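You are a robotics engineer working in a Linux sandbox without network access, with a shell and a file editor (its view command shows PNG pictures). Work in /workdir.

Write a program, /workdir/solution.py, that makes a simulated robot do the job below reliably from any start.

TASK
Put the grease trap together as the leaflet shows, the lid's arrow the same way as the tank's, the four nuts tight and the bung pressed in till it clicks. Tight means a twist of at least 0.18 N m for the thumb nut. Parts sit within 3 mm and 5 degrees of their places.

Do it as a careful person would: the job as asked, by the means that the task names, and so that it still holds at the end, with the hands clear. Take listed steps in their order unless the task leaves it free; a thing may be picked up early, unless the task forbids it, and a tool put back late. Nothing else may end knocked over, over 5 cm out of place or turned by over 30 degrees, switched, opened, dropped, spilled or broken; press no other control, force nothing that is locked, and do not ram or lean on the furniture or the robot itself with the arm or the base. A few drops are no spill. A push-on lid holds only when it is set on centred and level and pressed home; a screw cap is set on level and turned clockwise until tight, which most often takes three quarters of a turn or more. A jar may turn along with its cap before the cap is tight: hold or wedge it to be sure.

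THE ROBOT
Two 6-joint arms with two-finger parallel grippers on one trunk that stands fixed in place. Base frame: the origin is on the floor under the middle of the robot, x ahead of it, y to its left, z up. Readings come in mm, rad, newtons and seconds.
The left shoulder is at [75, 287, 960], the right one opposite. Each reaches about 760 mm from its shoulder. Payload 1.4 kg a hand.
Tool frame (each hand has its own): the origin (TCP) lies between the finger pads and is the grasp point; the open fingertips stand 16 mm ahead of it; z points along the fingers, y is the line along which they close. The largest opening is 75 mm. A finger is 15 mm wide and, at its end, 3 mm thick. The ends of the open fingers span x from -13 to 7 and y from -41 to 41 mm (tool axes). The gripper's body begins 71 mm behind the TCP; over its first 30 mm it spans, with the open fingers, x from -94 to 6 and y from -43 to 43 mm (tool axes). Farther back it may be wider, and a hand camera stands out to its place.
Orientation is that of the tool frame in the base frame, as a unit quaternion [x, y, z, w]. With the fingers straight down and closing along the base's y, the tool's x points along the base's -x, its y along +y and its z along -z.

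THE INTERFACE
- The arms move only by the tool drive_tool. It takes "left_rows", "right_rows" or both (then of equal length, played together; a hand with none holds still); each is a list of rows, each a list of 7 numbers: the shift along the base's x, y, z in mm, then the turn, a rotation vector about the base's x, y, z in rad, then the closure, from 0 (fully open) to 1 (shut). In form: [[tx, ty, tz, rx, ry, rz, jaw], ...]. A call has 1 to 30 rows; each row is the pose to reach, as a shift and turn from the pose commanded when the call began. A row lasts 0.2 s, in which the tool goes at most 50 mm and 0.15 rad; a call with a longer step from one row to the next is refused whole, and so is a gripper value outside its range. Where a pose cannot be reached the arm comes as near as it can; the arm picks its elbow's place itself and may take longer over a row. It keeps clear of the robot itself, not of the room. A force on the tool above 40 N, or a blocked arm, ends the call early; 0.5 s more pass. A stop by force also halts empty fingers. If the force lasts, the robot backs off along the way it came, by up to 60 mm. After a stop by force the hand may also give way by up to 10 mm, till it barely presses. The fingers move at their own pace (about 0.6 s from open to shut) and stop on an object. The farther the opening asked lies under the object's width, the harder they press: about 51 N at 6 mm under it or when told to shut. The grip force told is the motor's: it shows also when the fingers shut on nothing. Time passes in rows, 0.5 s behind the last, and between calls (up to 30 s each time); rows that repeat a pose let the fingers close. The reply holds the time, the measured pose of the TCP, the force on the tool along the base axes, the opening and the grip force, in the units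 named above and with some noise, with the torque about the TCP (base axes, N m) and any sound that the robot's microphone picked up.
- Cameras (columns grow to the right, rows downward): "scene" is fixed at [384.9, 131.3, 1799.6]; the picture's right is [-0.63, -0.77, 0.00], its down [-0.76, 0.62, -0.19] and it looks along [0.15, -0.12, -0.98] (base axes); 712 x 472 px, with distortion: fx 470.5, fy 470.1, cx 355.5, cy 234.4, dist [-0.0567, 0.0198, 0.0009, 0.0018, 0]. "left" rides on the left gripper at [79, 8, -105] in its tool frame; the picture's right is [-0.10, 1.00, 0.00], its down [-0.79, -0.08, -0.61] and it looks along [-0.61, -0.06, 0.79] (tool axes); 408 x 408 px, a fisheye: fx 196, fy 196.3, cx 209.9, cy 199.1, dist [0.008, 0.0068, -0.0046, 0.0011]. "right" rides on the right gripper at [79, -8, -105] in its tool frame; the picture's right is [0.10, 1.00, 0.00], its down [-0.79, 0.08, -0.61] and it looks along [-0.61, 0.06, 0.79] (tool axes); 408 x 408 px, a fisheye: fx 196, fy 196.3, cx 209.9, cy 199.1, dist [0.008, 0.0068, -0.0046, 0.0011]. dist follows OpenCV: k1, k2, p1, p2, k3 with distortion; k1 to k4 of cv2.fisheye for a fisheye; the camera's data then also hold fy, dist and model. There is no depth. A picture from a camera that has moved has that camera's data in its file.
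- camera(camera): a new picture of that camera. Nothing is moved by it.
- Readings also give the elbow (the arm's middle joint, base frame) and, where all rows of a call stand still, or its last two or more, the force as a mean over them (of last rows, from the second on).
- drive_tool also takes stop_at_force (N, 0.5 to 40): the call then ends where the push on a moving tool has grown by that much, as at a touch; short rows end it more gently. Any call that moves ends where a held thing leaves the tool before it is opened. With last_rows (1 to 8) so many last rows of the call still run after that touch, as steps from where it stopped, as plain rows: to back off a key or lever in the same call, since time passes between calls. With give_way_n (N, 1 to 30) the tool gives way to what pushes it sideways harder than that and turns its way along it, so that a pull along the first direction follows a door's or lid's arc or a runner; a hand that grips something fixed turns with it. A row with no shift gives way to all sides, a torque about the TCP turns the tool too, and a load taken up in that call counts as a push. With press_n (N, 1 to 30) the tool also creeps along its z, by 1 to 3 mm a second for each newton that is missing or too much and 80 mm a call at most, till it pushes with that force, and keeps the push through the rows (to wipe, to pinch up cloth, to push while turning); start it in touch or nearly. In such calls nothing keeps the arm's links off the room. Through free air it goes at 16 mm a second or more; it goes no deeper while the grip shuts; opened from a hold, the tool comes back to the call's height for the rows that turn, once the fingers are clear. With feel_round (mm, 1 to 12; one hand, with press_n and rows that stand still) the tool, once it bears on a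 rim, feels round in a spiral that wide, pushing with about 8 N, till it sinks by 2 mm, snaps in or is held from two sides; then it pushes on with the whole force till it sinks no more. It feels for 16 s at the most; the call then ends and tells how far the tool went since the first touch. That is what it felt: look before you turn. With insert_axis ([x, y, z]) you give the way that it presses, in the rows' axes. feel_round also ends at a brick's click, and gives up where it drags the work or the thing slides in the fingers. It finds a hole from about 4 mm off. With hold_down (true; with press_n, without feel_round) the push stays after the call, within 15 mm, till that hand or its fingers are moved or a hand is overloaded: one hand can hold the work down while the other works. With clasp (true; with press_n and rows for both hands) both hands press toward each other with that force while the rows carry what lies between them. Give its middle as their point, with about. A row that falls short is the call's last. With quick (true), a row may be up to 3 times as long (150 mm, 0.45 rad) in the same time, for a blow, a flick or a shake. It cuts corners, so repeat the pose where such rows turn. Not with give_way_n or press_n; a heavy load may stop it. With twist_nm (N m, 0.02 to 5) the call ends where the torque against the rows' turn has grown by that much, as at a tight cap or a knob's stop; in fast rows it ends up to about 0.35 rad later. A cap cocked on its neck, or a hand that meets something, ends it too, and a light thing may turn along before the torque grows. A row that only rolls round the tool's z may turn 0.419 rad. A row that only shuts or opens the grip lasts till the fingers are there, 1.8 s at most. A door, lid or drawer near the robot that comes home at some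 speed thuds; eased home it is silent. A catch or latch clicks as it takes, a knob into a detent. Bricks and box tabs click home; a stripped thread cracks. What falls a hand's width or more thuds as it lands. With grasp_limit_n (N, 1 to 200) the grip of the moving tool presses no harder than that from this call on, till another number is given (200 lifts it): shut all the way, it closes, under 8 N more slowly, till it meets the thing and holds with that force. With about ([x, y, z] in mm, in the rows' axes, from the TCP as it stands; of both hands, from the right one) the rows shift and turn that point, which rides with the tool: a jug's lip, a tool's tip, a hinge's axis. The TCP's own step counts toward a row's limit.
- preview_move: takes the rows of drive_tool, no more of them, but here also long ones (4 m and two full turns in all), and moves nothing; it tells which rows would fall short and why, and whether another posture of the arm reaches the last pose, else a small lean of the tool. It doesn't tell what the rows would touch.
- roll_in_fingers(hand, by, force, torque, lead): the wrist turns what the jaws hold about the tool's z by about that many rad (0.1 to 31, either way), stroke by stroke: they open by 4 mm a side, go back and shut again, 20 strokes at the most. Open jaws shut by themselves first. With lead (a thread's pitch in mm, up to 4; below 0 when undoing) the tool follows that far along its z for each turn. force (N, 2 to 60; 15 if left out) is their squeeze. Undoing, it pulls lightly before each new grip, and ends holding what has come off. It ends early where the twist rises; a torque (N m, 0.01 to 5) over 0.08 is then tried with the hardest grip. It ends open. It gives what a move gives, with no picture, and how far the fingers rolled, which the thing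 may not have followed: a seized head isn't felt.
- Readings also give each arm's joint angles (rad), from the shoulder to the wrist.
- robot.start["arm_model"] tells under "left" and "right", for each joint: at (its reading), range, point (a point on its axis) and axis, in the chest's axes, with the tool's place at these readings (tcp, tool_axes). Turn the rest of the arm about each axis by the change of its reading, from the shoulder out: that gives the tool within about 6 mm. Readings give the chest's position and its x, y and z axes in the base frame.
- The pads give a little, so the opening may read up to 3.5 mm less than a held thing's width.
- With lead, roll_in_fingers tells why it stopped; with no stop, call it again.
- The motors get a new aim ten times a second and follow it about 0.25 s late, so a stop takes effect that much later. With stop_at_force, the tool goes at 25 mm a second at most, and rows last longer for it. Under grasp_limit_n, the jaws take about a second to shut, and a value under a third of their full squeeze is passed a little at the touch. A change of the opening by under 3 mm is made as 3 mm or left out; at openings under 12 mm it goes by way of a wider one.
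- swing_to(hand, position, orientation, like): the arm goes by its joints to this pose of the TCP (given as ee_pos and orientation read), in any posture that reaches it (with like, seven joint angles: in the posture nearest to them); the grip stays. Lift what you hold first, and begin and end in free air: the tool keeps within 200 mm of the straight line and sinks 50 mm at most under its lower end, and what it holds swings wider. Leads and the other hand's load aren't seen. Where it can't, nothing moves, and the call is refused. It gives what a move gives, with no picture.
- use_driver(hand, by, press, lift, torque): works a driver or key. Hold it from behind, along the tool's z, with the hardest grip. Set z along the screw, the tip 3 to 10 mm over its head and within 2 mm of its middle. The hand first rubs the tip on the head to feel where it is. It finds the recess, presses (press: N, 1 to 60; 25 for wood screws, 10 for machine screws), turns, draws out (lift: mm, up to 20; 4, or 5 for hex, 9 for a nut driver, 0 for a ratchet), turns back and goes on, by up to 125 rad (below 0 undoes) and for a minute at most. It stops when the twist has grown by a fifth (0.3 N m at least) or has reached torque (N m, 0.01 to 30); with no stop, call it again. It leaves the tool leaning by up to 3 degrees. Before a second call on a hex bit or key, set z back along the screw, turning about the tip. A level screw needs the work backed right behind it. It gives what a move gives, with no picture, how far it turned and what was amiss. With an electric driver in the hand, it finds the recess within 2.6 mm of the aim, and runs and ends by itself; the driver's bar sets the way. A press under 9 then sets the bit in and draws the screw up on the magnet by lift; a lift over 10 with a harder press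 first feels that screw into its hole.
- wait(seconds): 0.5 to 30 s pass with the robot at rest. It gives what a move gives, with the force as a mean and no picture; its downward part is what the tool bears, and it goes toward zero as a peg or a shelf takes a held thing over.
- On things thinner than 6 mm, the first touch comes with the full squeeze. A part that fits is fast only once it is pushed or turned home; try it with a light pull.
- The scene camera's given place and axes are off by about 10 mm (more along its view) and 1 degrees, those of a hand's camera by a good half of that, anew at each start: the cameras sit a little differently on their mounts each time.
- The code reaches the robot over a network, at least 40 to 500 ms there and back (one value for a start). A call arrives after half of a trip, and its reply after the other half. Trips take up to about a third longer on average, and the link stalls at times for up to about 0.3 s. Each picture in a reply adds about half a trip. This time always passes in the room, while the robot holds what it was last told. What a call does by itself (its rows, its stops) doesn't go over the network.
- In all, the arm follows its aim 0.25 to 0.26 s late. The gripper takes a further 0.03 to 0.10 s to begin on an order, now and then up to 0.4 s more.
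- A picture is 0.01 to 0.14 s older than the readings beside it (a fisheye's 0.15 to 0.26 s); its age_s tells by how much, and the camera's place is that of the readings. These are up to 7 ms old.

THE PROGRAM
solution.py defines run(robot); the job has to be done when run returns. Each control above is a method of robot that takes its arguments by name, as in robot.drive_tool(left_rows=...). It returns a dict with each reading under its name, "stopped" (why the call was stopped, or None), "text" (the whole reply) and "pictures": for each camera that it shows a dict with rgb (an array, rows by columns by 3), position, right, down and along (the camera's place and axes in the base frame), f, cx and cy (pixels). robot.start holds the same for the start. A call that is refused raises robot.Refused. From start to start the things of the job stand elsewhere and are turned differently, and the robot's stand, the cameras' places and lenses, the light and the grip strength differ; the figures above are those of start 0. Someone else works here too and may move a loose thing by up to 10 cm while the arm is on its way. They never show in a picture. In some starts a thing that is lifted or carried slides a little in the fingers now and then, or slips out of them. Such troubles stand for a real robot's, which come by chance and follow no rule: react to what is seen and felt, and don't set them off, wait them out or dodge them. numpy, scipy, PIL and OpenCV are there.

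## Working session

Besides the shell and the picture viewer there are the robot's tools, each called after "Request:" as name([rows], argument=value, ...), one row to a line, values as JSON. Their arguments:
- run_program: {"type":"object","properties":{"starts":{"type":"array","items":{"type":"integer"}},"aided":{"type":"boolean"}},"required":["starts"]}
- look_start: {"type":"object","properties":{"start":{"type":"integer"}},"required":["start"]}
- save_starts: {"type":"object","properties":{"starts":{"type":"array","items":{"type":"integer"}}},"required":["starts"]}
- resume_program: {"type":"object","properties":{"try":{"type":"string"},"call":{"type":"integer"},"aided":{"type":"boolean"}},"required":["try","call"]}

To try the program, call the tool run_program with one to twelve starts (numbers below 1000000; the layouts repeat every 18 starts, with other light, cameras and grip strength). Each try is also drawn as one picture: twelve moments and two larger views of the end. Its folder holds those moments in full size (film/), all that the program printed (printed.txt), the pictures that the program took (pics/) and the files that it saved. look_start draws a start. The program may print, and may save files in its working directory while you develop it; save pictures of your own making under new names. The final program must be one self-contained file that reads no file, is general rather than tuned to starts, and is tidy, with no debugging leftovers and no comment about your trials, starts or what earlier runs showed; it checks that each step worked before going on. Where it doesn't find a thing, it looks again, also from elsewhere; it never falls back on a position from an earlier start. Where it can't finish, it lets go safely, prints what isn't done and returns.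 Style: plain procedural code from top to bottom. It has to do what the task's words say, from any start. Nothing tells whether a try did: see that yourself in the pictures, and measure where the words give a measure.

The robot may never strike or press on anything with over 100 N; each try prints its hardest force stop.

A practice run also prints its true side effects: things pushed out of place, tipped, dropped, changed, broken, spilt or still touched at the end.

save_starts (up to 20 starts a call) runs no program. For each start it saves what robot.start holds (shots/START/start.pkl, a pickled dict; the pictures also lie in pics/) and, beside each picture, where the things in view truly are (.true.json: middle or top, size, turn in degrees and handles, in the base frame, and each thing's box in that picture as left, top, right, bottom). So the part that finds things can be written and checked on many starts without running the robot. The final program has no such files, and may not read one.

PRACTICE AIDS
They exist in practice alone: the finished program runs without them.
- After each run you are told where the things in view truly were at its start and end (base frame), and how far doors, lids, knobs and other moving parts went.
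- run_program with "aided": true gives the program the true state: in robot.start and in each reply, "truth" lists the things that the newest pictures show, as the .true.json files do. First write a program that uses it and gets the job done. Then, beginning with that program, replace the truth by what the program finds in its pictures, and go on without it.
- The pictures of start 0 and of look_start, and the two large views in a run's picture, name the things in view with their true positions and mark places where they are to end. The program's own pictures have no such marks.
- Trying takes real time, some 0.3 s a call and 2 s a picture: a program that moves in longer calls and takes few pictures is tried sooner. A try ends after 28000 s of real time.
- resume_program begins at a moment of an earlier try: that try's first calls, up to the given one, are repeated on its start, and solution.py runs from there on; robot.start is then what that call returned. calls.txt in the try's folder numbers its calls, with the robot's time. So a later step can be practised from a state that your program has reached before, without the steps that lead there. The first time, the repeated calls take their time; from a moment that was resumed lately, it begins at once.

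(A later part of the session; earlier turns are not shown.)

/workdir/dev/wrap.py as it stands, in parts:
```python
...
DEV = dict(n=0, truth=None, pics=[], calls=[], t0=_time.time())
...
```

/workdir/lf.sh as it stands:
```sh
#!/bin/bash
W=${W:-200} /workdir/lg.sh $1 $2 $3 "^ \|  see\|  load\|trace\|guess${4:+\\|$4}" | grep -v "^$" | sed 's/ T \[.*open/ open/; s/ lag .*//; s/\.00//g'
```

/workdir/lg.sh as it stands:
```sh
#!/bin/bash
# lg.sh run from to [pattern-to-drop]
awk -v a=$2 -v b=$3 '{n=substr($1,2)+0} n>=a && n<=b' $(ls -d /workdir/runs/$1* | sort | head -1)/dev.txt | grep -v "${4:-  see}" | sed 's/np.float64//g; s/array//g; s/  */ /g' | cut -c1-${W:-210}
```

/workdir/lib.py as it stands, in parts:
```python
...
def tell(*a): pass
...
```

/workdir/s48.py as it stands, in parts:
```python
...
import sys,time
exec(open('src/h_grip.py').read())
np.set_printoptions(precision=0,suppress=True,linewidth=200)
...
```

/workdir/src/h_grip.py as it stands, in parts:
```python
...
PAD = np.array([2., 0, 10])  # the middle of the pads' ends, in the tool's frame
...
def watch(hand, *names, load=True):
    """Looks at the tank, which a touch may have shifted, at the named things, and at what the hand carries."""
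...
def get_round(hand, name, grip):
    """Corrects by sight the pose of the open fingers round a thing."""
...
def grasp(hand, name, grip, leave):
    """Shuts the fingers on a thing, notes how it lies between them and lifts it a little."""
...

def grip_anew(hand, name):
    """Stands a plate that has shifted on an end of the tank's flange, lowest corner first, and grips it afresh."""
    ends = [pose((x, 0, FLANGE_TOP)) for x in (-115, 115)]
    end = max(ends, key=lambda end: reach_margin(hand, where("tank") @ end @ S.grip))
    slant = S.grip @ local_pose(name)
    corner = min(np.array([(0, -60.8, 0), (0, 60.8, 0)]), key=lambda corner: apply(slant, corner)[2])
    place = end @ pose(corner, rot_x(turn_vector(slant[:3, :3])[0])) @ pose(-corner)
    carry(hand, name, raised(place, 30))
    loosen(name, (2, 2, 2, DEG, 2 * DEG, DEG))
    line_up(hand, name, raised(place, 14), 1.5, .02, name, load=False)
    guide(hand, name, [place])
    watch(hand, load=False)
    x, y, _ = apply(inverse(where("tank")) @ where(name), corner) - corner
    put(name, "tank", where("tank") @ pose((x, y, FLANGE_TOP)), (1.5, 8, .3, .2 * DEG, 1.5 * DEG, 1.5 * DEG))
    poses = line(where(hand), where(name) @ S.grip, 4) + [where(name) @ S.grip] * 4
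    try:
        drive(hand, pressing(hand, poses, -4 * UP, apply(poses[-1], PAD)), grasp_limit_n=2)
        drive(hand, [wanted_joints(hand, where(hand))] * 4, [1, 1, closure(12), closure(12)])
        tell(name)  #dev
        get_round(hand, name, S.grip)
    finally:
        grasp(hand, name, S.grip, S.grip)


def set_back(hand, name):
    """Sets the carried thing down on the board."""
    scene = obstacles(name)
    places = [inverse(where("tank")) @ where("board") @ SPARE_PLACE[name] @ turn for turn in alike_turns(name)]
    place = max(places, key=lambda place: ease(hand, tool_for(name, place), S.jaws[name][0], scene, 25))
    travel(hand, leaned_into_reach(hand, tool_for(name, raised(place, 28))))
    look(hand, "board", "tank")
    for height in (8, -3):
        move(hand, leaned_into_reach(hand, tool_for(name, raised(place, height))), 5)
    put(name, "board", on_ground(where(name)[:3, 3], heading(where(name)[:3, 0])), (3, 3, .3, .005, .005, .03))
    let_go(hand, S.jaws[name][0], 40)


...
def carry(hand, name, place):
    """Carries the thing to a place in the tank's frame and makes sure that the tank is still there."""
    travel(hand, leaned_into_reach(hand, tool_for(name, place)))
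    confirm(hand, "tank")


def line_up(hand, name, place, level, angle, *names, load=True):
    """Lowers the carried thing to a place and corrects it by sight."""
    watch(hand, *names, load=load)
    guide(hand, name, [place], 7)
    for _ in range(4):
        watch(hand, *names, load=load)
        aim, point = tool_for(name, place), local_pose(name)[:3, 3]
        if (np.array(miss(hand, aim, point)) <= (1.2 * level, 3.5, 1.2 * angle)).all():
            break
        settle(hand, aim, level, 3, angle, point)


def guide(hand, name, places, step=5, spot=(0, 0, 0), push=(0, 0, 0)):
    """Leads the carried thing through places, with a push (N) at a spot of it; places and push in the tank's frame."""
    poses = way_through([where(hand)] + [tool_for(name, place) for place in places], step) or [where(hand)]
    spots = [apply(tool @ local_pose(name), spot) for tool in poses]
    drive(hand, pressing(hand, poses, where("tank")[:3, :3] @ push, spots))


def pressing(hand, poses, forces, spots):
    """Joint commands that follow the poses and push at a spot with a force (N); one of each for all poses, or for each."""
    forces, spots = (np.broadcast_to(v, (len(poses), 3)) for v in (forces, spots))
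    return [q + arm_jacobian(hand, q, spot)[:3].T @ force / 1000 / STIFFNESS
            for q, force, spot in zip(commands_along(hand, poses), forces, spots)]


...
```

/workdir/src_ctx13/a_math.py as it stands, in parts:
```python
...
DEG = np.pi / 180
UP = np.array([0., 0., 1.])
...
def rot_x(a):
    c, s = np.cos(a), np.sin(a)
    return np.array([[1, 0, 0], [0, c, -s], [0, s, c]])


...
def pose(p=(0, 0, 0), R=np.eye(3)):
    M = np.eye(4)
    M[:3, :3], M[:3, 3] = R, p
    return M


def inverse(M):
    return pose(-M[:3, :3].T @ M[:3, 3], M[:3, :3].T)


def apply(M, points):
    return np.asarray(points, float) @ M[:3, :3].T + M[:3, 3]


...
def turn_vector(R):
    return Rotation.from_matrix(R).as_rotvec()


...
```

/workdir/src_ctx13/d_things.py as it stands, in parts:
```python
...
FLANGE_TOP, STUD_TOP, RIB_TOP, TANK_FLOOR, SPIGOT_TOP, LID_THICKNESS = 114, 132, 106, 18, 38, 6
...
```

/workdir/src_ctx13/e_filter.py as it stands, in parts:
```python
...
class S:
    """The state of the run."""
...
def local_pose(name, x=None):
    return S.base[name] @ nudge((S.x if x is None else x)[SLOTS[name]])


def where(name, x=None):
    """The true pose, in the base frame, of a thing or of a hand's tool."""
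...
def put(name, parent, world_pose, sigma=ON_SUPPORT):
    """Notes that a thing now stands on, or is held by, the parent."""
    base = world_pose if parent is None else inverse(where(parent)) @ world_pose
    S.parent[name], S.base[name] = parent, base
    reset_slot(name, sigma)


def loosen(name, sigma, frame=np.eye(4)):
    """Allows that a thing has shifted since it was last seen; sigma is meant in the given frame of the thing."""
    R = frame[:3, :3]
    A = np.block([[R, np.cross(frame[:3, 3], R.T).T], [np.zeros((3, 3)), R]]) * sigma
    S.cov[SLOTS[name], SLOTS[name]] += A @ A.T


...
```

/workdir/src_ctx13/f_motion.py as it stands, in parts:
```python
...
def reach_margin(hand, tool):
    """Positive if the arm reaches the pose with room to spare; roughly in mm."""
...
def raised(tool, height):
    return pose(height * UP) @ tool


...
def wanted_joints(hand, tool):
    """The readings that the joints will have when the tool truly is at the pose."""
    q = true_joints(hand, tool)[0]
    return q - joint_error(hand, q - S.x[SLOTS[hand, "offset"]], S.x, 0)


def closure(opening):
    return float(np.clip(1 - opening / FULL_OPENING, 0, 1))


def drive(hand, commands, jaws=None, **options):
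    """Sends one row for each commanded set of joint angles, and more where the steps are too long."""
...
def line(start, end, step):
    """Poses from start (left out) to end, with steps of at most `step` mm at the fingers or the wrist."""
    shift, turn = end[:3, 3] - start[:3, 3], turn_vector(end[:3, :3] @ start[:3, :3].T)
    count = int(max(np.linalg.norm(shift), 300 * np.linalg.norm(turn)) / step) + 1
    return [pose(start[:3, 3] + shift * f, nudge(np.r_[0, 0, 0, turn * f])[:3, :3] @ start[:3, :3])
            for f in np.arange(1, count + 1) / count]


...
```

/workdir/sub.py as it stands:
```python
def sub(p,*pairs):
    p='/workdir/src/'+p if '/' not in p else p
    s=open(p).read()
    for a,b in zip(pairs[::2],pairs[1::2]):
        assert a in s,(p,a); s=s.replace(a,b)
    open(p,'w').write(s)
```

```bash
cd /workdir && for s in 177 187 179 182; do echo "# $s"; ./lf.sh 061_start$s 20 160 "holds\|closing in\|plan" | cut -c1-170; done
```

```text
# 177
[24] closed in [ 0.9 -0. 0.3 0.3 -0.1 0. ]
[24] == round screen t=34 real=34
[25] shut F [-1.4 1.2 -0.5] open 2.30 grip 56.20
[26] lifted 0 21.23 [ 5.1 -0.4 -0.3 0.2 0.5 0.5] F [-5.1 4.9 -3.9] open 2.30 grip 55.80
[28] truth screen [291.1 13.6 28. ] yaw 0 tilt 1 | belief [291.5 13.5 28.7] yaw -0.8 tilt 0.7
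[28] == took screen t=39 real=39
[31] truth screen [113.9 -1.5 140. ] yaw 0 tilt 1 | belief [114.4 0.6 141.8] yaw 0.4 tilt 1.0
[33] truth screen [113.9 -4.4 126. ] yaw 0 tilt 0 | belief [114.7 -1.8 127.8] yaw -0.2 tilt 0.6
[36] truth screen [116. -3.6 126. ] yaw 0 tilt 0 | belief [116.3 0.7 127. ] yaw -0.4 tilt 0.5
[38] truth screen [114.6 -3.7 113. ] yaw 0 tilt 0 | belief [115.3 -0.8 114.5] yaw -0.1 tilt 0.3
[40] truth screen [114.6 -3.7 113. ] yaw 0 tilt 0 | belief [115.1 -0.6 114. ] yaw -0.0 tilt 0.0
[46] closed in [ 0.2 0.8 0.1 -0.3 0.4 -0.2]
[47] shut F [-0.4 -0.4 0.4] open 2.30 grip 56.40
[48] lifted 0 26.26 [ 0.1 -0.9 -0.6 -0. 0. 0.4] F [-0.3 0.5 -4.1] open 2.30 grip 56.30
[48] REGRIPPED 0 F [-0.3 0.5 -4.1] open 2.30 grip 56.30
[49] truth screen [114.6 -3.7 138. ] yaw 0 tilt 0 | belief [115.6 0. 140.6] yaw -0.1 tilt 0.3
[51] truth screen [115.3 -2.9 159. ] yaw 0 tilt 0 | belief [115.4 0.5 160.8] yaw -0.0 tilt 0.3
[54] truth screen [115.4 -4.4 143. ] yaw 0 tilt 0 | belief [115.4 0.2 145.2] yaw 0.3 tilt 0.1
[56] truth screen [113.2 -5.1 124. ] yaw 0 tilt 0 | belief [113.8 0.2 124.7] yaw -0.2 tilt 0.6
[58] truth screen [114. -5.8 126. ] yaw 0 tilt 0 | belief [114.1 0.2 124.6] yaw -0.1 tilt 0.5
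[60] truth screen [115.4 -7.2 129. ] yaw 0 tilt 1 | belief [114.7 -0.5 128.2] yaw -0.3 tilt 0.6
[62] truth screen [116.1 -6.5 113. ] yaw 0 tilt 0 | belief [115.6 -0.4 113.4] yaw -0.1 tilt 0.5
[64] truth screen [116.1 -6.5 113. ] yaw 0 tilt 0 | belief [115.6 -0. 114. ] yaw 0.0 tilt 0.0
[70] closed in [-0.3 -1. 0.4 -0.3 0.7 -0. ]
[71] shut F [-0.4 1.2 -1.2] open 2.30 grip 56.10
[72] lifted 0 26.05 [-0.1 -0.7 0.2 0.1 -0.1 -0.2] F [ 0.1 -0.1 -3.4] open 2.30 grip 56.20
[72] REGRIPPED 1 F [ 0.1 -0.1 -3.4] open 2.30 grip 56.20
[73] truth screen [116.8 -5.7 138. ] yaw 1 tilt 0 | belief [116.8 -2.8 139.9] yaw 0.4 tilt 0.1
[75] truth screen [116.8 -5.7 157. ] yaw 1 tilt 0 | belief [118.1 -4. 158.6] yaw 0.2 tilt 0.2
[78] crept 1.86
[80] truth screen [-35.3 -4.9 146. ] yaw 0 tilt 10 | belief [-35.7 -1.9 148. ] yaw 0.1 tilt 9.6
[82] truth screen [-35.3 -4.9 125. ] yaw 0 tilt 10 | belief [-35.3 -2.7 127.1] yaw -0.1 tilt 9.7
[88] truth screen [-34.6 -1.3 82. ] yaw 1 tilt 0 | belief [-35.4 2. 83.2] yaw 0.4 tilt 0.2
[88] in slot [ 0.2 -58. 65.2 -0.6 62. 65.2] F [0.8 0.1 1.3] open 2.30 grip 55.30
[90] truth screen [-34.6 -1.3 36. ] yaw 1 tilt 0 | belief [-35.3 2.1 37. ] yaw 0.5 tilt 0.2
[90] down 20 0 [ 2. 19. 0.] F [ 0.3 -0.1 1.1] open 2.30 grip 56.30
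[94] truth screen [-34.7 0.1 18. ] yaw 0 tilt 0 | belief [-35.1 -0. 19.1] yaw -0.2 tilt 0.3
[94] left True [0.1 1.1 0.3]
[94] == done screen t=106 real=98
[94] EXC Traceback (most recent call last):
[94] end real=98
# 187
[24] closed in [-0. -0.2 -1. 0. -0.8 -0.2]
[24] == round screen t=37 real=35
[25] shut F [ 0.4 -1.8 -0.7] open 2.50 grip 56
[26] lifted 0 21.26 [ 4.8 -0.6 1.2 -0. -0.1 0.2] F [-2.4 0.8 -3. ] open 2.50 grip 56.40
[28] truth screen [292.1 16.7 28. ] yaw -1 tilt 1 | belief [292.5 18. 28.4] yaw -0.6 tilt 1.0
[28] == took screen t=42 real=41
[31] truth screen [114.5 -2.6 141. ] yaw 0 tilt 2 | belief [115.1 2.6 141.7] yaw -0.2 tilt 1.6
[33] truth screen [114.5 -4. 126. ] yaw 0 tilt 1 | belief [115. 2.3 126.2] yaw -0.1 tilt 1.1
[35] truth screen [113.7 -6.1 114. ] yaw 0 tilt 1 | belief [114. 1. 113.6] yaw 0.2 tilt 1.1
[37] truth screen [113.7 -6.1 114. ] yaw 0 tilt 1 | belief [114. 0.1 114. ] yaw -0.0 tilt 0.0
[40] closed in [ 0.2 0.7 0.2 -0.7 0.7 -0.3]
[41] shut F [-0.7 0.2 -0.3] open 2.50 grip 55.70
[42] lifted 0 25.93 [-0.4 1.1 1.1 0.1 -0.1 -0.4] F [-2.5 0.8 -3.6] open 2.50 grip 56.10
[42] REGRIPPED 0 F [-2.5 0.8 -3.6] open 2.50 grip 56.10
[43] truth screen [113.8 -4.7 139. ] yaw -1 tilt 0 | belief [112.4 3.6 139.7] yaw -0.2 tilt 0.3
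[45] truth screen [112.3 -4.6 158. ] yaw -1 tilt 0 | belief [113.5 2.3 159.6] yaw -0.4 tilt 0.6
[48] truth screen [113.7 -7.5 142. ] yaw 0 tilt 1 | belief [114.4 -0.5 141.5] yaw -0.2 tilt 0.9
[50] truth screen [112.9 -8.2 128. ] yaw 0 tilt 0 | belief [113.8 0.5 126.6] yaw -0.0 tilt 0.9
[52] truth screen [114.2 -11.1 113. ] yaw 0 tilt 0 | belief [115.1 -2.3 112.9] yaw 0.0 tilt 0.6
[54] truth screen [114.2 -11.1 113. ] yaw 0 tilt 0 | belief [114.9 -1.9 114. ] yaw -0.0 tilt 0.0
[58] closed in [ 1.6 -0.1 -0. -0.1 -0.1 -0.7]
[59] shut F [-1. 0. 1.7] open 2.50 grip 56.40
[60] lifted 0 25.21 [ 0.6 -0.5 0.5 0.2 0. -0.1] F [-0.2 -0.4 -3.1] open 2.50 grip 56.10
[60] REGRIPPED 1 F [-0.2 -0.4 -3.1] open 2.50 grip 56.10
[61] truth screen [115. -10.4 138. ] yaw -1 tilt 0 | belief [115.3 12.2 137.6] yaw -0.8 tilt 0.4
[63] truth screen [115.7 -9.7 156. ] yaw -1 tilt 1 | belief [117. 12.3 156.1] yaw -0.9 tilt 0.6
[66] SEEMS [ 0.3 -0.8 -10.1 -0.3 0.4 0.1]
[68] truth screen [-49.7 -24.4 149. ] yaw 0 tilt 10 | belief [-48.8 -2.8 152.9] yaw 0.2 tilt 9.5
[70] truth screen [-36.3 -25.6 122. ] yaw 0 tilt 9 | belief [-35.6 -3.5 125.7] yaw -0.0 tilt 9.3
[72] SEEMS [ 0.3 -0.7 -10. -0.3 0.4 0.2]
[74] SLID [ 0.2 -0.6 -11.7 -0.2 0.5 0.1]
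[74] truth screen [-46.8 -23.1 137. ] yaw 0 tilt 10 | belief [-45.7 -0. 129.1] yaw 0.2 tilt 10.1
[74] truth screen [-46.8 -23.1 137. ] yaw 0 tilt 10 | belief [-45.7 -0. 129.1] yaw 0.2 tilt 10.1
[79] truth screen [-36.3 -27. 135. ] yaw -2 tilt 11 | belief [-35.1 -3.5 128.1] yaw -1.0 tilt 10.6
[84] truth screen [-37.7 -25.6 135. ] yaw -1 tilt 11 | belief [-36.6 -2. 128.1] yaw -0.6 tilt 10.8
[94] truth screen [-32.2 -10.9 115. ] yaw 0 tilt 3 | belief [-31.2 12.1 105.9] yaw 0.8 tilt 4.2
[94] in slot [ 6.7 -45. 84.3 4.6 74.8 91.6] F [-3.2 -0.9 7. ] open 2.50 grip 56.40
[94] TROUBLE screen the screen does not enter its slot
[94] == trouble screen t=116 real=106
[98] truth screen [-36.3 -25.6 158. ] yaw 0 tilt 9 | belief [-36.3 -1.8 151.3] yaw 0.1 tilt 10.0
[100] truth screen [-34.9 -27.1 134. ] yaw -1 tilt 9 | belief [-34.1 -2.7 126.7] yaw -0.1 tilt 9.7
[106] truth screen [-30.1 -11.7 114. ] yaw 0 tilt 3 | belief [-28.7 12.2 105.1] yaw 0.8 tilt 4.5
[106] in slot [ 9.4 -44.9 83.5 7.3 74.9 90.9] F [-3.6 -1.5 8.4] open 2.50 grip 56.20
[106] TROUBLE screen the screen does not enter its slot
[106] == trouble screen t=137 real=126
[110] truth screen [115.9 -23.2 152. ] yaw -1 tilt 3 | belief [116.9 -2.9 143.2] yaw -0.4 tilt 1.0
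[112] truth screen [115.3 -21. 136. ] yaw -1 tilt 3 | belief [116.4 -0.3 127. ] yaw -0.2 tilt 0.3
[114] truth screen [113.9 -21. 123. ] yaw 0 tilt 2 | belief [115. -0.4 113.8] yaw -0.0 tilt 0.2
[116] truth screen [113.9 -21. 123. ] yaw 0 tilt 2 | belief [115.1 -0.6 114. ] yaw -0.0 tilt 0.0
[122] closed in [ 0.1 -0.2 0.2 -0.6 0.6 -0.1]
[123] shut F [ 0.6 1.3 -1.4] open 2.50 grip 55.90
[124] lifted 0 26.36 [-0.2 -1.9 -0.4 0.1 0. 0. ] F [-0.4 0.5 -3.7] open 2.50 grip 56.20
[127] truth screen [-34.9 -8. 147. ] yaw -1 tilt 10 | belief [-34.8 -4.3 149.3] yaw -0.1 tilt 9.6
[129] truth screen [-34.3 -8.7 125. ] yaw -1 tilt 9 | belief [-34.1 -4.1 126.8] yaw -0.2 tilt 9.5
[131] truth screen [-34.2 -7.3 130. ] yaw -1 tilt 10 | belief [-34.1 -2.5 132. ] yaw -0.2 tilt 10.0
[135] SEEMS [-0.3 -0.7 -9.6 -0.3 0.5 -0.2]
[137] truth screen [-47.7 -7.5 133. ] yaw -1 tilt 10 | belief [-48.8 -2.2 134.8] yaw 0.1 tilt 9.7
[142] truth screen [-36.4 -7.9 126. ] yaw -2 tilt 9 | belief [-35.6 -3.4 128.2] yaw -1.1 tilt 9.4
[152] truth screen [-35.4 -1.6 83. ] yaw 0 tilt 1 | belief [-34.9 2.5 84. ] yaw 0.1 tilt 0.6
[152] in slot [ 0.5 -57.1 65.5 0.2 62.9 66.5] F [ 0.9 -0.2 0.5] open 2.50 grip 56.20
[154] truth screen [-34.7 -0.9 36. ] yaw 0 tilt 1 | belief [-35. 3.3 37. ] yaw 0.3 tilt 0.8
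[154] down 20 0 [ 3.8 19. 0. ] F [0.7 1.1 1.5] open 2.50 grip 55.80
[158] truth screen [-34.7 -0.9 18. ] yaw 0 tilt 0 | belief [-34.9 -0.3 19.4] yaw -0.4 tilt 0.4
[158] left True [0.1 1.4 0.4]
[158] == done screen t=202 real=187
[158] EXC Traceback (most recent call last):
[158] end real=187
# 179
[26] closed in [ 0. -2.7 -1.5 0.2 -0.4 -0.1]
[26] == round screen t=40 real=34
[27] shut F [ 0.7 -1.9 0.9] open 2.40 grip 53.90
[28] lifted 0 20.86 [ 4.5 0.8 2.5 -0.4 0.1 -0.1] F [ 1. -0.8 -3.2] open 2.40 grip 53.90
[30] truth screen [290.6 19.5 30. ] yaw 0 tilt 1 | belief [292.5 19.4 30.2] yaw 0.1 tilt 0.6
[30] == took screen t=44 real=38
[33] truth screen [110.4 -1.5 143. ] yaw 1 tilt 1 | belief [111.4 0.9 144.2] yaw 0.3 tilt 0.4
[35] truth screen [112.4 -3.8 124. ] yaw 0 tilt 1 | belief [112.9 1.2 125.2] yaw -0.0 tilt 1.0
[39] truth screen [114.5 -4.6 126. ] yaw 0 tilt 1 | belief [115.2 1.1 127. ] yaw 0.2 tilt 0.8
[41] truth screen [113.1 -4.5 113. ] yaw 0 tilt 0 | belief [113.9 1. 113.9] yaw 0.2 tilt 0.3
[43] truth screen [113.1 -4.5 113. ] yaw 0 tilt 0 | belief [113.7 0.8 114. ] yaw -0.0 tilt 0.0
[46] closed in [ 0.9 -0.7 -0.6 -0.2 0. 0.2]
[47] shut F [ 0. -1.7 -0.6] open 2.40 grip 54.30
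[48] lifted 0 24.88 [ 1.1 0.1 0.6 -0. -0.1 0.1] F [-1.5 1.9 -3.8] open 2.40 grip 53.80
[48] REGRIPPED 0 F [-1.5 1.9 -3.8] open 2.40 grip 53.80
[49] truth screen [113.9 -1. 138. ] yaw 0 tilt 0 | belief [114.4 -0.3 139.1] yaw -0.3 tilt 0.2
[51] truth screen [114.6 -1.8 157. ] yaw 0 tilt 1 | belief [114.9 -1. 158.4] yaw -0.4 tilt 0.5
[54] truth screen [113.9 -2.4 142. ] yaw 0 tilt 0 | belief [114.5 0.7 143.4] yaw -0.1 tilt 0.0
[56] truth screen [114.5 -4.6 125. ] yaw 0 tilt 0 | belief [114.6 0.1 126.2] yaw -0.0 tilt 0.0
[58] truth screen [113.7 -5.3 113. ] yaw 0 tilt 0 | belief [114.5 -0.3 114.5] yaw -0.0 tilt 0.0
[60] truth screen [113.7 -5.3 113. ] yaw 0 tilt 0 | belief [114.5 -0.2 114. ] yaw -0.0 tilt 0.0
[65] closed in [ 0.5 -0.2 -0.5 -0.4 0.1 -0.3]
[66] shut F [ 0.6 0.2 -0.1] open 2.40 grip 54.20
[67] lifted 0 25.43 [ 0.5 -0.3 0.3 -0.1 -0. 0. ] F [ 2.3 -0.7 -2.8] open 2.40 grip 54.20
[67] REGRIPPED 1 F [ 2.3 -0.7 -2.8] open 2.40 grip 54.20
[68] truth screen [113.8 -3.8 138. ] yaw 0 tilt 0 | belief [114.6 -2.3 139.4] yaw 0.2 tilt 0.1
[70] truth screen [113.8 -3.8 157. ] yaw 0 tilt 0 | belief [113.7 -2.1 158.8] yaw 0.2 tilt 0.0
[73] truth screen [-35.7 -5.2 151. ] yaw 0 tilt 10 | belief [-36. -2.7 152.5] yaw -0.2 tilt 10.0
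[75] truth screen [-35.8 -6.6 125. ] yaw 0 tilt 10 | belief [-35.8 -4.2 126.8] yaw -0.0 tilt 9.6
[77] SEEMS [ 0.2 0.4 -6.4 0.2 0.1 -0. ]
[79] truth screen [-48.5 -6. 134. ] yaw 1 tilt 10 | belief [-47.1 -4.1 136.7] yaw 0.5 tilt 10.1
[84] truth screen [-34.9 -3.1 129. ] yaw -1 tilt 10 | belief [-34. -1.8 130.6] yaw -1.3 tilt 10.0
[89] truth screen [-36.3 -4.5 127. ] yaw -1 tilt 10 | belief [-36. -3.1 128.9] yaw -0.9 tilt 9.9
[99] truth screen [-36.2 -1.6 81. ] yaw 0 tilt 1 | belief [-35.4 0.6 82.5] yaw 0.1 tilt 0.3
[99] in slot [ -0.1 -59.5 64.7 -0.2 60.5 64.4] F [ 0.6 -0.9 -0.2] open 2.40 grip 54
[101] truth screen [-34.8 -1.7 40. ] yaw 0 tilt 1 | belief [-35.3 0.4 41. ] yaw 0.1 tilt 0.6
[101] down 24 0 [ 0.3 23. 0. ] F [0.7 0.1 3. ] open 2.40 grip 54.10
[105] truth screen [-34.8 -1.7 18. ] yaw 0 tilt 0 | belief [-34.8 -0.3 18.7] yaw -0.3 tilt 0.2
[105] left True [0.2 0.8 0.2]
[105] == done screen t=134 real=114
[105] EXC Traceback (most recent call last):
[105] end real=114
# 182
[21] closed in [ 0.8 -0.7 0.6 0.5 -0.4 0. ]
[21] == round screen t=32 real=28
[22] shut F [-5.4 2.8 -0.5] open 2.40 grip 49.90
[23] lifted 0 19.61 [ 5.7 1.5 2.3 -0.1 0.2 0.3] F [-0.7 -0.3 -2.9] open 2.40 grip 50.20
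[24] lifted 1.50 35.70 [-8.6 -2.5 -1.8 0.2 -0.8 -1.2] F [ 6.1 -3.8 -2.8] open 2.40 grip 50.20
[26] truth screen [291.2 18.6 42. ] yaw -1 tilt 3 | belief [292.5 21.7 44.3] yaw 0.1 tilt 3.8
[26] == took screen t=38 real=34
[29] truth screen [114.6 -3.8 137. ] yaw -1 tilt 1 | belief [115.5 0.9 138.7] yaw -0.2 tilt 0.9
[31] truth screen [112.4 -4.3 127. ] yaw -1 tilt 0 | belief [114. 3.3 127. ] yaw -0.0 tilt 0.2
[33] truth screen [113.6 -7.2 126. ] yaw -1 tilt 0 | belief [115. 2.5 125.1] yaw -0.1 tilt 0.4
[35] truth screen [114.1 -10.8 127. ] yaw -1 tilt 0 | belief [116. 1. 125.5] yaw 0.0 tilt 0.3
[37] truth screen [111.8 -12.8 116. ] yaw -1 tilt 0 | belief [114. -0.1 113.7] yaw -0.1 tilt 0.3
[39] truth screen [111.8 -12.8 116. ] yaw -1 tilt 0 | belief [113.7 0. 114. ] yaw -0.0 tilt 0.0
[47] closed in [-0.4 -0.4 0.7 0.3 0.6 0.1]
[48] shut F [-2.9 1.5 -0.2] open 2.40 grip 49.60
[49] lifted 0 23.64 [ 2. 0.4 1.1 -0.2 0.1 0.7] F [-0.4 0.9 -3.1] open 2.40 grip 49.90
[49] REGRIPPED 0 F [-0.4 0.9 -3.1] open 2.40 grip 49.90
[50] truth screen [115. -7.3 136. ] yaw -1 tilt 1 | belief [115.6 13.5 138.2] yaw -0.8 tilt 0.7
[52] truth screen [114.3 -8. 154. ] yaw -1 tilt 1 | belief [115.9 13. 156.2] yaw -0.9 tilt 0.6
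[55] truth screen [112.6 -21.3 141. ] yaw -1 tilt 0 | belief [115.3 1.6 143.3] yaw 0.6 tilt 0.8
[57] truth screen [112.6 -21.3 128. ] yaw -1 tilt 1 | belief [115.7 1.4 129.8] yaw 0.2 tilt 1.6
[60] truth screen [113.7 -25.7 126. ] yaw -2 tilt 0 | belief [116.8 -0.9 126.6] yaw -0.4 tilt 1.6
[62] truth screen [113. -26.3 114. ] yaw -1 tilt 1 | belief [116.3 -0.9 113.9] yaw -0.0 tilt 0.9
[64] truth screen [113. -26.3 114. ] yaw -1 tilt 1 | belief [116.4 -0.2 114. ] yaw -0.0 tilt 0.0
[72] closed in [ 1.2 0.6 1. 0.5 -0.2 0.3]
[73] shut F [-2.5 1.4 1.1] open 2.40 grip 50
[74] lifted 0 24.91 [ 1. -0. -0.2 -0. 0.2 0.3] F [-0.5 0.1 -3.4] open 2.40 grip 49.80
[74] REGRIPPED 1 F [-0.5 0.1 -3.4] open 2.40 grip 49.80
[75] truth screen [115.3 -24.4 137. ] yaw 0 tilt 1 | belief [115.3 9.2 138.4] yaw 0.9 tilt 0.8
[77] truth screen [115.3 -24.4 156. ] yaw 0 tilt 1 | belief [115. 10. 156.8] yaw 1.0 tilt 0.9
[80] SEEMS [ 1.5 0.4 -9.5 0.6 -0.3 -0.1]
[82] TROUBLE screen the screen hangs loosely in the fingers
[82] == trouble screen t=89 real=81
[86] truth screen [107. -40.8 158. ] yaw -3 tilt 1 | belief [114.4 0.4 147.2] yaw -0.1 tilt 2.1
[88] truth screen [106.5 -38.6 140. ] yaw -3 tilt 2 | belief [112.3 3.5 127.6] yaw 0.3 tilt 3.5
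[92] truth screen [108.5 -39.5 146. ] yaw -3 tilt 2 | belief [115.7 3.8 132.7] yaw -0.0 tilt 2.9
[94] truth screen [108.5 -39.5 131. ] yaw -3 tilt 2 | belief [115.3 3.7 117.8] yaw 0.2 tilt 3.2
[96] truth screen [108.5 -39.5 131. ] yaw -3 tilt 2 | belief [115.1 1.1 114. ] yaw 0.0 tilt 0.0
[111] closed in [ 1.1 0.8 -0.4 1.9 -0.8 -0.4]
[112] shut F [ 1.8 -0.7 0.6] open 2.40 grip 50.10
[113] lifted 0 25.19 [ 0.6 0.4 0.8 -0.2 0.1 -0.3] F [ 0.4 -0.1 -3.4] open 2.40 grip 50.10
[116] TROUBLE screen the screen hangs loosely in the fingers
[116] == trouble screen t=123 real=113
[120] truth screen [108.3 -33.1 174. ] yaw -3 tilt 13 | belief [114.5 4.5 149.3] yaw 0.4 tilt 4.0
[122] truth screen [106.6 -37.2 154. ] yaw -4 tilt 12 | belief [113.4 1.7 129.5] yaw -0.5 tilt 2.8
[124] truth screen [107.3 -36.6 153. ] yaw -4 tilt 12 | belief [113.6 1.3 128.7] yaw -0.4 tilt 2.8
[126] truth screen [108.1 -35.9 154. ] yaw -4 tilt 12 | belief [115.9 2. 129.8] yaw -0.5 tilt 2.5
[128] truth screen [107.3 -36.6 140. ] yaw -4 tilt 12 | belief [113.9 1.5 116.1] yaw -0.1 tilt 2.9
[130] truth screen [107.3 -36.6 140. ] yaw -4 tilt 12 | belief [114.2 -0.8 114. ] yaw 0.0 tilt 0.0
[134] closed in [-0. -0.4 -0.7 0. 0.1 -0.2]
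[135] shut F [ 0.6 -0.3 -1.9] open 0 grip 38.40
[135] TROUBLE screen the screen is not in the fingers
[135] == trouble screen t=143 real=133
[135] EXC Traceback (most recent call last):
[135] end real=133
```

```bash
cd /workdir && python3 - <<'E'
from sub import sub
sub('h_grip.py','''    place = end @ pose(corner, rot_x(turn_vector(slant[:3, :3])[0])) @ pose(-corner)
    carry(hand, name, raised(place, 30))
    loosen(name, (2, 2, 2, DEG, 2 * DEG, DEG))
''','''    angle = turn_vector(slant[:3, :3])[0]
    place = end @ pose(corner, rot_x(angle)) @ pose(-corner)
    carry(hand, name, raised(place, 30))
    loosen(name, (2, 0, 0, 0, 2 * DEG, DEG))
''','''    put(name, "tank", where("tank") @ pose((x, y, FLANGE_TOP)), (1.5, 8, .3, .2 * DEG, 1.5 * DEG, 1.5 * DEG))
''','''    sigma = (1.5, .5 + 15 * abs(angle), .3, .2 * DEG, 1.5 * DEG, 1.5 * DEG)
    put(name, "tank", where("tank") @ pose((x, y, FLANGE_TOP)), sigma)
''')
E
cat > dev/x3.py <<'E'
DEV['troubles']=2; DEV['stop']='screen'
_lo=lift_out
def lift_out(hand,name):
    S.robot.camera(camera=hand);tell(name)
    r=_lo(hand,name)
    S.robot.camera(camera=hand);tell(name)
    return r
E
python3 build.py dev/x3.py 060_start187 25
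```

```text
/workdir/runs/060_start187
```

Request:
resume_program(try="060_start187", call=25, aided=true)

```text
start 187: the program ran to its end; ended at 169 s after 116 calls; force stops 0; side effects: gt screen is still touched; gt screen does not stay where it was left; picture: runs/062_start187/film.png
truly, at the start (base frame, mm): grease trap tank middle [451.0, 395.0, 818.0], turned -43.0 degrees; perforated screen middle [679.0, 215.0, 797.0], turned -43.0 degrees; arched baffle middle [606.0, 283.0, 798.0], turned -43.0 degrees; low weir middle [643.0, 249.0, 788.0], turned -43.0 degrees; crumb strainer middle [528.0, 163.0, 798.0], turned 47.0 degrees; outlet pipe middle [609.0, 88.0, 792.0], turned -43.0 degrees; trap lid middle [230.0, 543.0, 768.0], turned 47.0 degrees; thumb nut middle [259.0, 372.0, 761.0], turned -43.0 degrees; thumb nut middle [303.0, 332.0, 761.0], turned -43.0 degrees; thumb nut middle [347.0, 291.0, 761.0], turned -43.0 degrees; thumb nut middle [391.0, 250.0, 761.0], turned -43.0 degrees; inspection bung middle [435.0, 209.0, 765.0], turned -43.0 degrees; white parts board middle [422.0, 364.0, 754.0], turned -43.0 degrees; tart middle [200.0, 741.0, 754.0], turned -168.0 degrees; grease trap leaflet middle [651.0, 618.0, 873.0], turned -32.0 degrees
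truly, at the end (base frame, mm): grease trap tank middle [451.0, 395.0, 818.0], turned -43.0 degrees; perforated screen middle [424.0, 409.0, 879.0], turned -41.0 degrees; arched baffle middle [606.0, 283.0, 798.0], turned -43.0 degrees; low weir middle [643.0, 249.0, 788.0], turned -43.0 degrees; crumb strainer middle [528.0, 163.0, 798.0], turned 47.0 degrees; outlet pipe middle [609.0, 88.0, 792.0], turned -43.0 degrees; trap lid middle [230.0, 542.0, 768.0], turned 47.0 degrees; thumb nut middle [303.0, 331.0, 761.0], turned -43.0 degrees; thumb nut middle [347.0, 291.0, 761.0], turned -43.0 degrees; thumb nut middle [391.0, 250.0, 761.0], turned -43.0 degrees; inspection bung middle [435.0, 209.0, 765.0], turned -43.0 degrees; white parts board middle [422.0, 364.0, 754.0], turned -43.0 degrees; grease trap leaflet middle [651.0, 618.0, 873.0], turned -32.0 degrees; tart middle [200.0, 741.0, 754.0], turned -168.0 degrees
screen: the screen hangs loosely in the fingers
screen: the screen does not enter its slot
EXC SystemExit()
```

```bash
cd /workdir && ./lf.sh 062_start187 20 160 "holds\|plan" | cut -c1-170
```

```text
[29] truth screen [112.4 -1.8 158. ] yaw -1 tilt 1 | belief [113.4 -1.8 141.7] yaw -0.5 tilt 1.5
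[31] truth screen [113.8 -1.9 143. ] yaw 0 tilt 0 | belief [114.9 -1.4 126.8] yaw -0.2 tilt 0.8
[34] truth screen [113.2 -1.1 144. ] yaw 0 tilt 1 | belief [114. 0.5 127.4] yaw 0.5 tilt 1.0
[36] truth screen [112.5 -0.4 128. ] yaw 0 tilt 0 | belief [112.8 0.4 112.2] yaw 0.1 tilt 0.8
[38] truth screen [112.5 -0.4 128. ] yaw 0 tilt 0 | belief [112.5 -0.2 114. ] yaw -0.0 tilt 0.0
[39] closing in [ 6.3 -0.9 1.4 -3. 0.7 0.6] F [ 0.2 -1.1 0.6] open 12 grip 0.10
[44] closing in [-0.5 -1.3 -1.5 -1.3 1.4 0.5] F [ 1.1 -1.4 -0.4] open 12 grip 0
[49] closing in [-1.8 -0.3 -0.2 -1.3 1.4 0.5] F [ 1. -0.8 0.3] open 12 grip 0.10
[53] closed in [-1. -0.6 0.1 -1. 1.7 0.5]
[54] shut F [-2.3 -0.2 0.1] open 2.20 grip 56.20
[55] truth screen [101.1 -1.4 82. ] yaw -1 tilt 33 | belief [103.4 1.4 113.6] yaw -1.3 tilt 1.8
[56] lifted 0 25.16 [ 0.8 -0.2 0.4 0.1 -0.1 -0.3] F [-0.1 0.3 -2. ] open 2.20 grip 55.90
[57] truth screen [101.8 -2.1 107. ] yaw -2 tilt 33 | belief [103.7 1.4 138.7] yaw -1.3 tilt 1.5
[60] truth screen [-36.1 -0.9 117. ] yaw -1 tilt 23 | belief [-35.5 -2.7 148. ] yaw -0.3 tilt 9.9
[62] SEEMS [ 0. -0.7 -8.8 -0.5 -0.1 0.1]
[64] TROUBLE screen the screen hangs loosely in the fingers
[64] == trouble screen t=81 real=46
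[68] truth screen [107.6 -39.1 125. ] yaw -1 tilt 31 | belief [107.6 -10.3 156.1] yaw -0.3 tilt 17.3
[70] truth screen [107.6 -39.1 119. ] yaw 0 tilt 31 | belief [106.8 -8.3 148.6] yaw 0.5 tilt 14.9
[75] truth screen [107.6 -39.1 120. ] yaw 1 tilt 29 | belief [106.8 -6.6 148.1] yaw 1.7 tilt 15.1
[80] truth screen [108.2 -41.3 121. ] yaw 2 tilt 28 | belief [107.3 -7.8 149.3] yaw 1.9 tilt 15.3
[85] truth screen [108.2 -41.3 122. ] yaw 2 tilt 27 | belief [107.6 -8. 149.7] yaw 2.2 tilt 15.6
[91] truth screen [107. -37. 121.] yaw 1 tilt 23 | belief [105.3 -5.1 150.5] yaw 1.7 tilt 18.9
[93] truth screen [107. -37. 121.] yaw 1 tilt 23 | belief [105.8 12.7 114. ] yaw -0.0 tilt 0.0
[94] closing in [ 8.4 0.3 -7.3 0.4 0.9 2.1] F [ 0.8 -0.7 -0.6] open 12.20 grip 0
[99] closing in [ 0.5 -1. -1.5 0.4 -0.2 -0.4] F [0.4 0.3 0.2] open 12.20 grip 0.10
[103] closing in [ 1. 0.2 -0.5 0.6 0.3 -0.1] F [0.5 0.3 0.6] open 12.20 grip 0.10
[103] closed in [ 1. 0.2 -0.5 0.6 0.3 -0.1]
[104] shut F [-0.1 0.9 -0.1] open 2.50 grip 56.30
[105] truth screen [103.1 -6.4 81. ] yaw 0 tilt 39 | belief [103.8 14.2 113.3] yaw -0.0 tilt 0.4
[106] lifted 0 25.61 [ 0.6 -2. -0.2 0.2 -0. 0.1] F [-3.8 2. -3.2] open 2.50 grip 55.80
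[107] truth screen [104.5 -6.5 107. ] yaw 0 tilt 39 | belief [105.9 13.7 138.9] yaw -0.2 tilt 0.4
[110] SEEMS [ 1.6 0.5 -11.7 0.1 -1.4 0.2]
[112] SEEMS [ 1.3 -0.9 -3.6 -0.5 -1.2 0.2]
[114] truth screen [-27.6 -20.3 114. ] yaw 0 tilt 34 | belief [-25.7 -1.6 154.9] yaw -0.1 tilt 9.2
[116] truth screen [-35.3 -17.9 93. ] yaw 0 tilt 33 | belief [-35. 0.4 133.9] yaw 0.5 tilt 10.5
[121] truth screen [-34.6 -18.6 94. ] yaw 0 tilt 33 | belief [-34. -0.4 134.5] yaw 0.4 tilt 10.6
[126] truth screen [-33.9 -19.3 94. ] yaw 0 tilt 33 | belief [-33.8 -0.4 134.5] yaw 0.5 tilt 10.7
[131] truth screen [-33.2 -20.1 94. ] yaw 0 tilt 33 | belief [-33.4 -1.1 135.1] yaw 0.7 tilt 10.7
[141] truth screen [-29.3 -8.2 82. ] yaw 2 tilt 38 | belief [-30.8 15. 121.6] yaw 1.6 tilt 6.7
[141] in slot [ 8.6 -40. 97.8 4.6 79.3 110.1] F [-10.8 -7.6 15.9] open 2.20 grip 55.90
[141] TROUBLE screen the screen does not enter its slot
[141] == trouble screen t=168 real=132
[141] EXC Traceback (most recent call last):
[141] end real=132
```

```bash
cd /workdir && python3 - <<'E'
from sub import sub
s=open('src/h_grip.py').read()
a=s.index('def grip_anew('); b=s.index('def set_back(')
new='''def grip_anew(hand, name):
    """Stands a plate that has shifted on an end of the tank's flange, lowest corner first, and grips it afresh."""
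    ends = [pose((x, 0, FLANGE_TOP)) for x in (-115, 115)]
    end = max(ends, key=lambda end: reach_margin(hand, where("tank") @ end @ S.grip))
    slant = S.grip @ local_pose(name)
    corner = min(np.array([(0, -60.8, 0), (0, 60.8, 0)]), key=lambda corner: apply(slant, corner)[2])
    place = end @ pose(corner, rot_x(turn_vector(slant[:3, :3])[0])) @ pose(-corner)
    carry(hand, name, raised(place, 30))
    loosen(name, (2, 0, 0, 0, 2 * DEG, DEG))
    watch(hand, name, load=False)
    line_up(hand, name, raised(place, 12), 1.5, .02, load=False)
    guide(hand, name, [place], 4, corner, (0, 0, -1.5))
    watch(hand, load=False)
    x, y, _ = apply(inverse(where("tank")) @ where(name), corner) - corner
    put(name, "tank", where("tank") @ pose((x, y, FLANGE_TOP)))
    poses = line(where(hand), where(name) @ S.grip, 4) + [where(name) @ S.grip] * 4
    try:
        drive(hand, pressing(hand, poses, -2 * UP, apply(poses[-1], PAD)), grasp_limit_n=2)
        drive(hand, [wanted_joints(hand, where(hand))] * 4, [1, 1, closure(12), closure(12)])
        get_round(hand, "tank", local_pose(name) @ S.grip)
        tell(name)  #dev
    finally:
        grasp(hand, name, S.grip, S.grip)


'''
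open('src/h_grip.py','w').write(s[:a]+new+s[b:])
sub('h_grip.py','def line_up(hand, name, place, level, angle, *names, load=True):','def line_up(hand, name, place, level, angle, load=True):',
'''    watch(hand, *names, load=load)
    guide''','''    watch(hand, load=load)
    guide''','''        watch(hand, *names, load=load)
        aim''','''        watch(hand, load=load)
        aim''')
E
python3 build.py dev/x3.py 060_start187 25; ls runs/057_start140/ck* runs/054_start140/ck* runs/055*/ck* | tr '\n' ' '; grep -n "def best_guess" -A22 src/g_survey.py
```

```text
/workdir/runs/060_start187
runs/054_start140/ck_0.pkl runs/054_start140/ck_17.pkl runs/054_start140/ck_25.pkl runs/054_start140/ck_28.pkl runs/054_start140/ck_57.pkl runs/054_start140/ck_73.pkl runs/055_start140/ck_69.pkl runs/057_start140/ck_126.pkl runs/057_start140/ck_79.pkl 152:def best_guess(picture, name, parent, guesses, sigma, least, lowest):
153-    """Notes a thing at the guessed pose that fits best, if any has the least match and the lowest score."""
154-    known, trials = (S.parent[name], S.base[name], S.x.copy(), S.cov.copy()), []
155-    for guess in guesses:
156-        put(name, parent, guess, sigma)
157-        fit = try_fit(picture, name)[0]
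158-        log("  guess", name, guess[:3, 3], heading(guess[:3, 0]) / DEG, *((fit["count"], float(fit["match"]), float(fit["score"])) if fit else ()))  #dev
159-        if fit and fit["match"] > least and fit["score"] > lowest and fit["count"] > 11:
160-            trials.append((fit["score"], guess))
161-        S.parent[name], S.base[name], S.x, S.cov = known[0], known[1], known[2].copy(), known[3].copy()
162-    if trials:
163-        put(name, parent, max(trials, key=lambda trial: trial[0])[1], sigma)
164-        see(picture, name)
165-    return bool(trials)
166-
167-
168-def search(picture, name, radius, rival=None):
169-    """Searches a picture for a thing round its last known place, and notes it where it fits better than the rival."""
170-    least, lowest = (max(GOOD_MATCH, rival["match"] + .1), rival["score"]) if rival else (GOOD_MATCH, 0)
171-    guesses = [] if name in SLOT_X else scan(picture, name, radius)
172-    return best_guess(picture, name, "board", guesses, (3, 3, .7, .005, .005, .04), least, lowest)
173-
174-
```

Request:
resume_program(try="060_start187", call=25, aided=true)

```text
start 187: the program ran to its end; ended at 168 s after 114 calls; force stops 0; side effects: gt screen is still touched; picture: runs/063_start187/film.png
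truly, at the start (base frame, mm): grease trap tank middle [451.0, 395.0, 818.0], turned -43.0 degrees; perforated screen middle [679.0, 215.0, 797.0], turned -43.0 degrees; arched baffle middle [606.0, 283.0, 798.0], turned -43.0 degrees; low weir middle [643.0, 249.0, 788.0], turned -43.0 degrees; crumb strainer middle [528.0, 163.0, 798.0], turned 47.0 degrees; outlet pipe middle [609.0, 88.0, 792.0], turned -43.0 degrees; trap lid middle [230.0, 543.0, 768.0], turned 47.0 degrees; thumb nut middle [259.0, 372.0, 761.0], turned -43.0 degrees; thumb nut middle [303.0, 332.0, 761.0], turned -43.0 degrees; thumb nut middle [347.0, 291.0, 761.0], turned -43.0 degrees; thumb nut middle [391.0, 250.0, 761.0], turned -43.0 degrees; inspection bung middle [435.0, 209.0, 765.0], turned -43.0 degrees; white parts board middle [422.0, 364.0, 754.0], turned -43.0 degrees; tart middle [200.0, 741.0, 754.0], turned -168.0 degrees; grease trap leaflet middle [651.0, 618.0, 873.0], turned -32.0 degrees
truly, at the end (base frame, mm): grease trap tank middle [451.0, 395.0, 818.0], turned -43.0 degrees; perforated screen middle [464.0, 451.0, 909.0], turned -42.0 degrees; arched baffle middle [606.0, 283.0, 798.0], turned -43.0 degrees; low weir middle [643.0, 249.0, 788.0], turned -43.0 degrees; crumb strainer middle [528.0, 163.0, 798.0], turned 47.0 degrees; outlet pipe middle [609.0, 88.0, 792.0], turned -43.0 degrees; trap lid middle [230.0, 543.0, 768.0], turned 47.0 degrees; thumb nut middle [303.0, 332.0, 761.0], turned -43.0 degrees; thumb nut middle [347.0, 291.0, 761.0], turned -43.0 degrees; thumb nut middle [391.0, 250.0, 761.0], turned -43.0 degrees; inspection bung middle [435.0, 209.0, 765.0], turned -43.0 degrees; white parts board middle [422.0, 364.0, 754.0],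 turned -43.0 degrees; grease trap leaflet middle [651.0, 618.0, 873.0], turned -32.0 degrees; tart middle [200.0, 741.0, 754.0], turned -168.0 degrees
screen: the screen hangs loosely in the fingers
screen: the screen does not enter its slot
EXC SystemExit()
```

```bash
cd /workdir && ./lf.sh 063_start187 20 160 "holds\|plan" | cut -c1-170
```

```text
[29] truth screen [112.4 -1.8 158. ] yaw -1 tilt 1 | belief [113.5 -1.9 141.4] yaw -0.6 tilt 1.5
[30] truth screen [112.4 -1.8 158. ] yaw -1 tilt 1 | belief [113.4 -1.9 141.5] yaw -0.6 tilt 1.5
[32] truth screen [112.4 -1.8 139. ] yaw 0 tilt 1 | belief [113.3 -1.4 122.7] yaw -0.2 tilt 1.5
[36] truth screen [114.6 0.2 142. ] yaw -1 tilt 1 | belief [115. 1.1 125.3] yaw -0.4 tilt 0.3
[38] truth screen [110.9 -6. 118. ] yaw -1 tilt 2 | belief [110.8 -6. 101.2] yaw -0.6 tilt 3.1
[41] closing in [ 0.8 3.8 1.3 -0.5 0.2 0.2] F [ 0.2 0.5 -0.5] open 12 grip 0.10
[46] closing in [-0.7 0.3 0.9 0.3 -0.1 0.5] F [1.3 1.2 0.4] open 12 grip 0
[46] closed in [-0.7 0.3 0.9 0.3 -0.1 0.5]
[46] truth screen [101.7 -6.4 81. ] yaw 1 tilt 39 | belief [110.1 -8.1 114. ] yaw -0.0 tilt 0.0
[47] shut F [ 0.4 -1. 2.4] open 2 grip 56.10
[48] truth screen [102.3 -7.1 81. ] yaw 1 tilt 39 | belief [105.7 -8.1 113.8] yaw -0.7 tilt 1.6
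[49] lifted 0 25.29 [ 0.6 -1.4 0.4 0. -0.1 -0.1] F [ 0.8 0.3 -2.5] open 2 grip 56.10
[50] truth screen [104.5 -6.5 106. ] yaw 0 tilt 39 | belief [107.2 -8. 139.1] yaw -0.7 tilt 1.5
[53] SEEMS [-0.2 -0.4 -5.8 -0.4 -0.4 0.3]
[55] truth screen [-46.5 4.5 124. ] yaw 0 tilt 30 | belief [-46.5 -2.3 155.9] yaw -0.1 tilt 9.7
[57] truth screen [-35.3 2.6 92. ] yaw 0 tilt 30 | belief [-34.5 -3.9 125. ] yaw -0.3 tilt 9.5
[60] SEEMS [ -0.5 -1.5 -11.4 -0.7 0.5 0. ]
[62] truth screen [-45.9 3.7 107. ] yaw 0 tilt 30 | belief [-47.1 -2.4 140.5] yaw 0.0 tilt 10.3
[67] TROUBLE screen the screen hangs loosely in the fingers
[67] == trouble screen t=84 real=41
[71] truth screen [118.4 -12.6 139. ] yaw 1 tilt 40 | belief [118.6 11.5 144.4] yaw -0.5 tilt 7.4
[72] truth screen [118.4 -12.6 139. ] yaw 1 tilt 40 | belief [118.5 11.4 144.6] yaw -0.5 tilt 7.4
[74] truth screen [118.4 -14. 138. ] yaw 2 tilt 36 | belief [117.9 9.5 145.2] yaw 0.5 tilt 4.1
[79] truth screen [119.8 -14.1 138. ] yaw 2 tilt 35 | belief [118.8 8.8 144.9] yaw 0.7 tilt 3.4
[84] truth screen [119.9 -11.3 137. ] yaw 3 tilt 35 | belief [119.2 11.5 144.9] yaw 1.3 tilt 2.9
[89] truth screen [120.6 -10.6 137. ] yaw 3 tilt 35 | belief [119.4 12.2 145.1] yaw 1.6 tilt 2.7
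[95] truth screen [119.9 -9.8 137. ] yaw 3 tilt 34 | belief [118.7 12.8 144.8] yaw 1.1 tilt 3.1
[98] closing in [-0.4 1. -2. -0.2 -0.4 0.4] F [ 0.1 -0.4 -0.2] open 12 grip 0
[101] closing in [ 0.3 0.1 0.1 0.3 0.3 -0.6] F [-2.3 1.5 -1.1] open 12 grip 0
[101] closed in [ 0.3 0.1 0.1 0.3 0.3 -0.6]
[101] truth screen [119. 45.4 113. ] yaw 0 tilt 4 | belief [119.5 11.2 114. ] yaw -0.0 tilt 0.0
[102] shut F [-1.3 0.9 0.6] open 2.20 grip 56
[103] truth screen [117.6 45.4 113. ] yaw 1 tilt 1 | belief [118.7 11.2 113.8] yaw 0.2 tilt 0.7
[104] lifted 0 24.47 [ 1.1 -0.8 0.9 0.4 0.1 -0.2] F [ 2.8 -1.4 -2.8] open 2.20 grip 56
[105] truth screen [119.7 44.6 137. ] yaw 0 tilt 1 | belief [119.8 11.3 138.2] yaw -0.0 tilt 1.1
[108] truth screen [-35.8 29.6 152. ] yaw 0 tilt 9 | belief [-36. -3.6 147.7] yaw 0.1 tilt 9.4
[110] SEEMS [-0.9 0.1 -6.4 0.1 -0.4 -0.4]
[112] SEEMS [ -0.6 -2.3 -11.9 -1. 0. 0.3]
[114] truth screen [-23.8 28.4 137. ] yaw -1 tilt 9 | belief [-24. -4.7 132.4] yaw -0.4 tilt 8.7
[119] truth screen [-34.2 32.3 141. ] yaw 0 tilt 9 | belief [-33.9 -1.2 135.9] yaw 0.5 tilt 9.0
[124] truth screen [-34.2 32.3 136. ] yaw 0 tilt 8 | belief [-34.2 -1.4 132. ] yaw 0.3 tilt 8.5
[129] truth screen [-34.2 32.3 136. ] yaw 0 tilt 8 | belief [-33.9 -1.6 131.9] yaw 0.3 tilt 8.6
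[139] truth screen [-28.7 49.8 112. ] yaw 1 tilt 7 | belief [-27.7 15.1 107.4] yaw 1.3 tilt 5.6
[139] in slot [ 11.4 -41.1 84.9 8.2 78.5 94.3] F [-2.5 -2. 6.5] open 2.20 grip 56.30
[139] TROUBLE screen the screen does not enter its slot
[139] == trouble screen t=168 real=124
[139] EXC Traceback (most recent call last):
[139] end real=124
```

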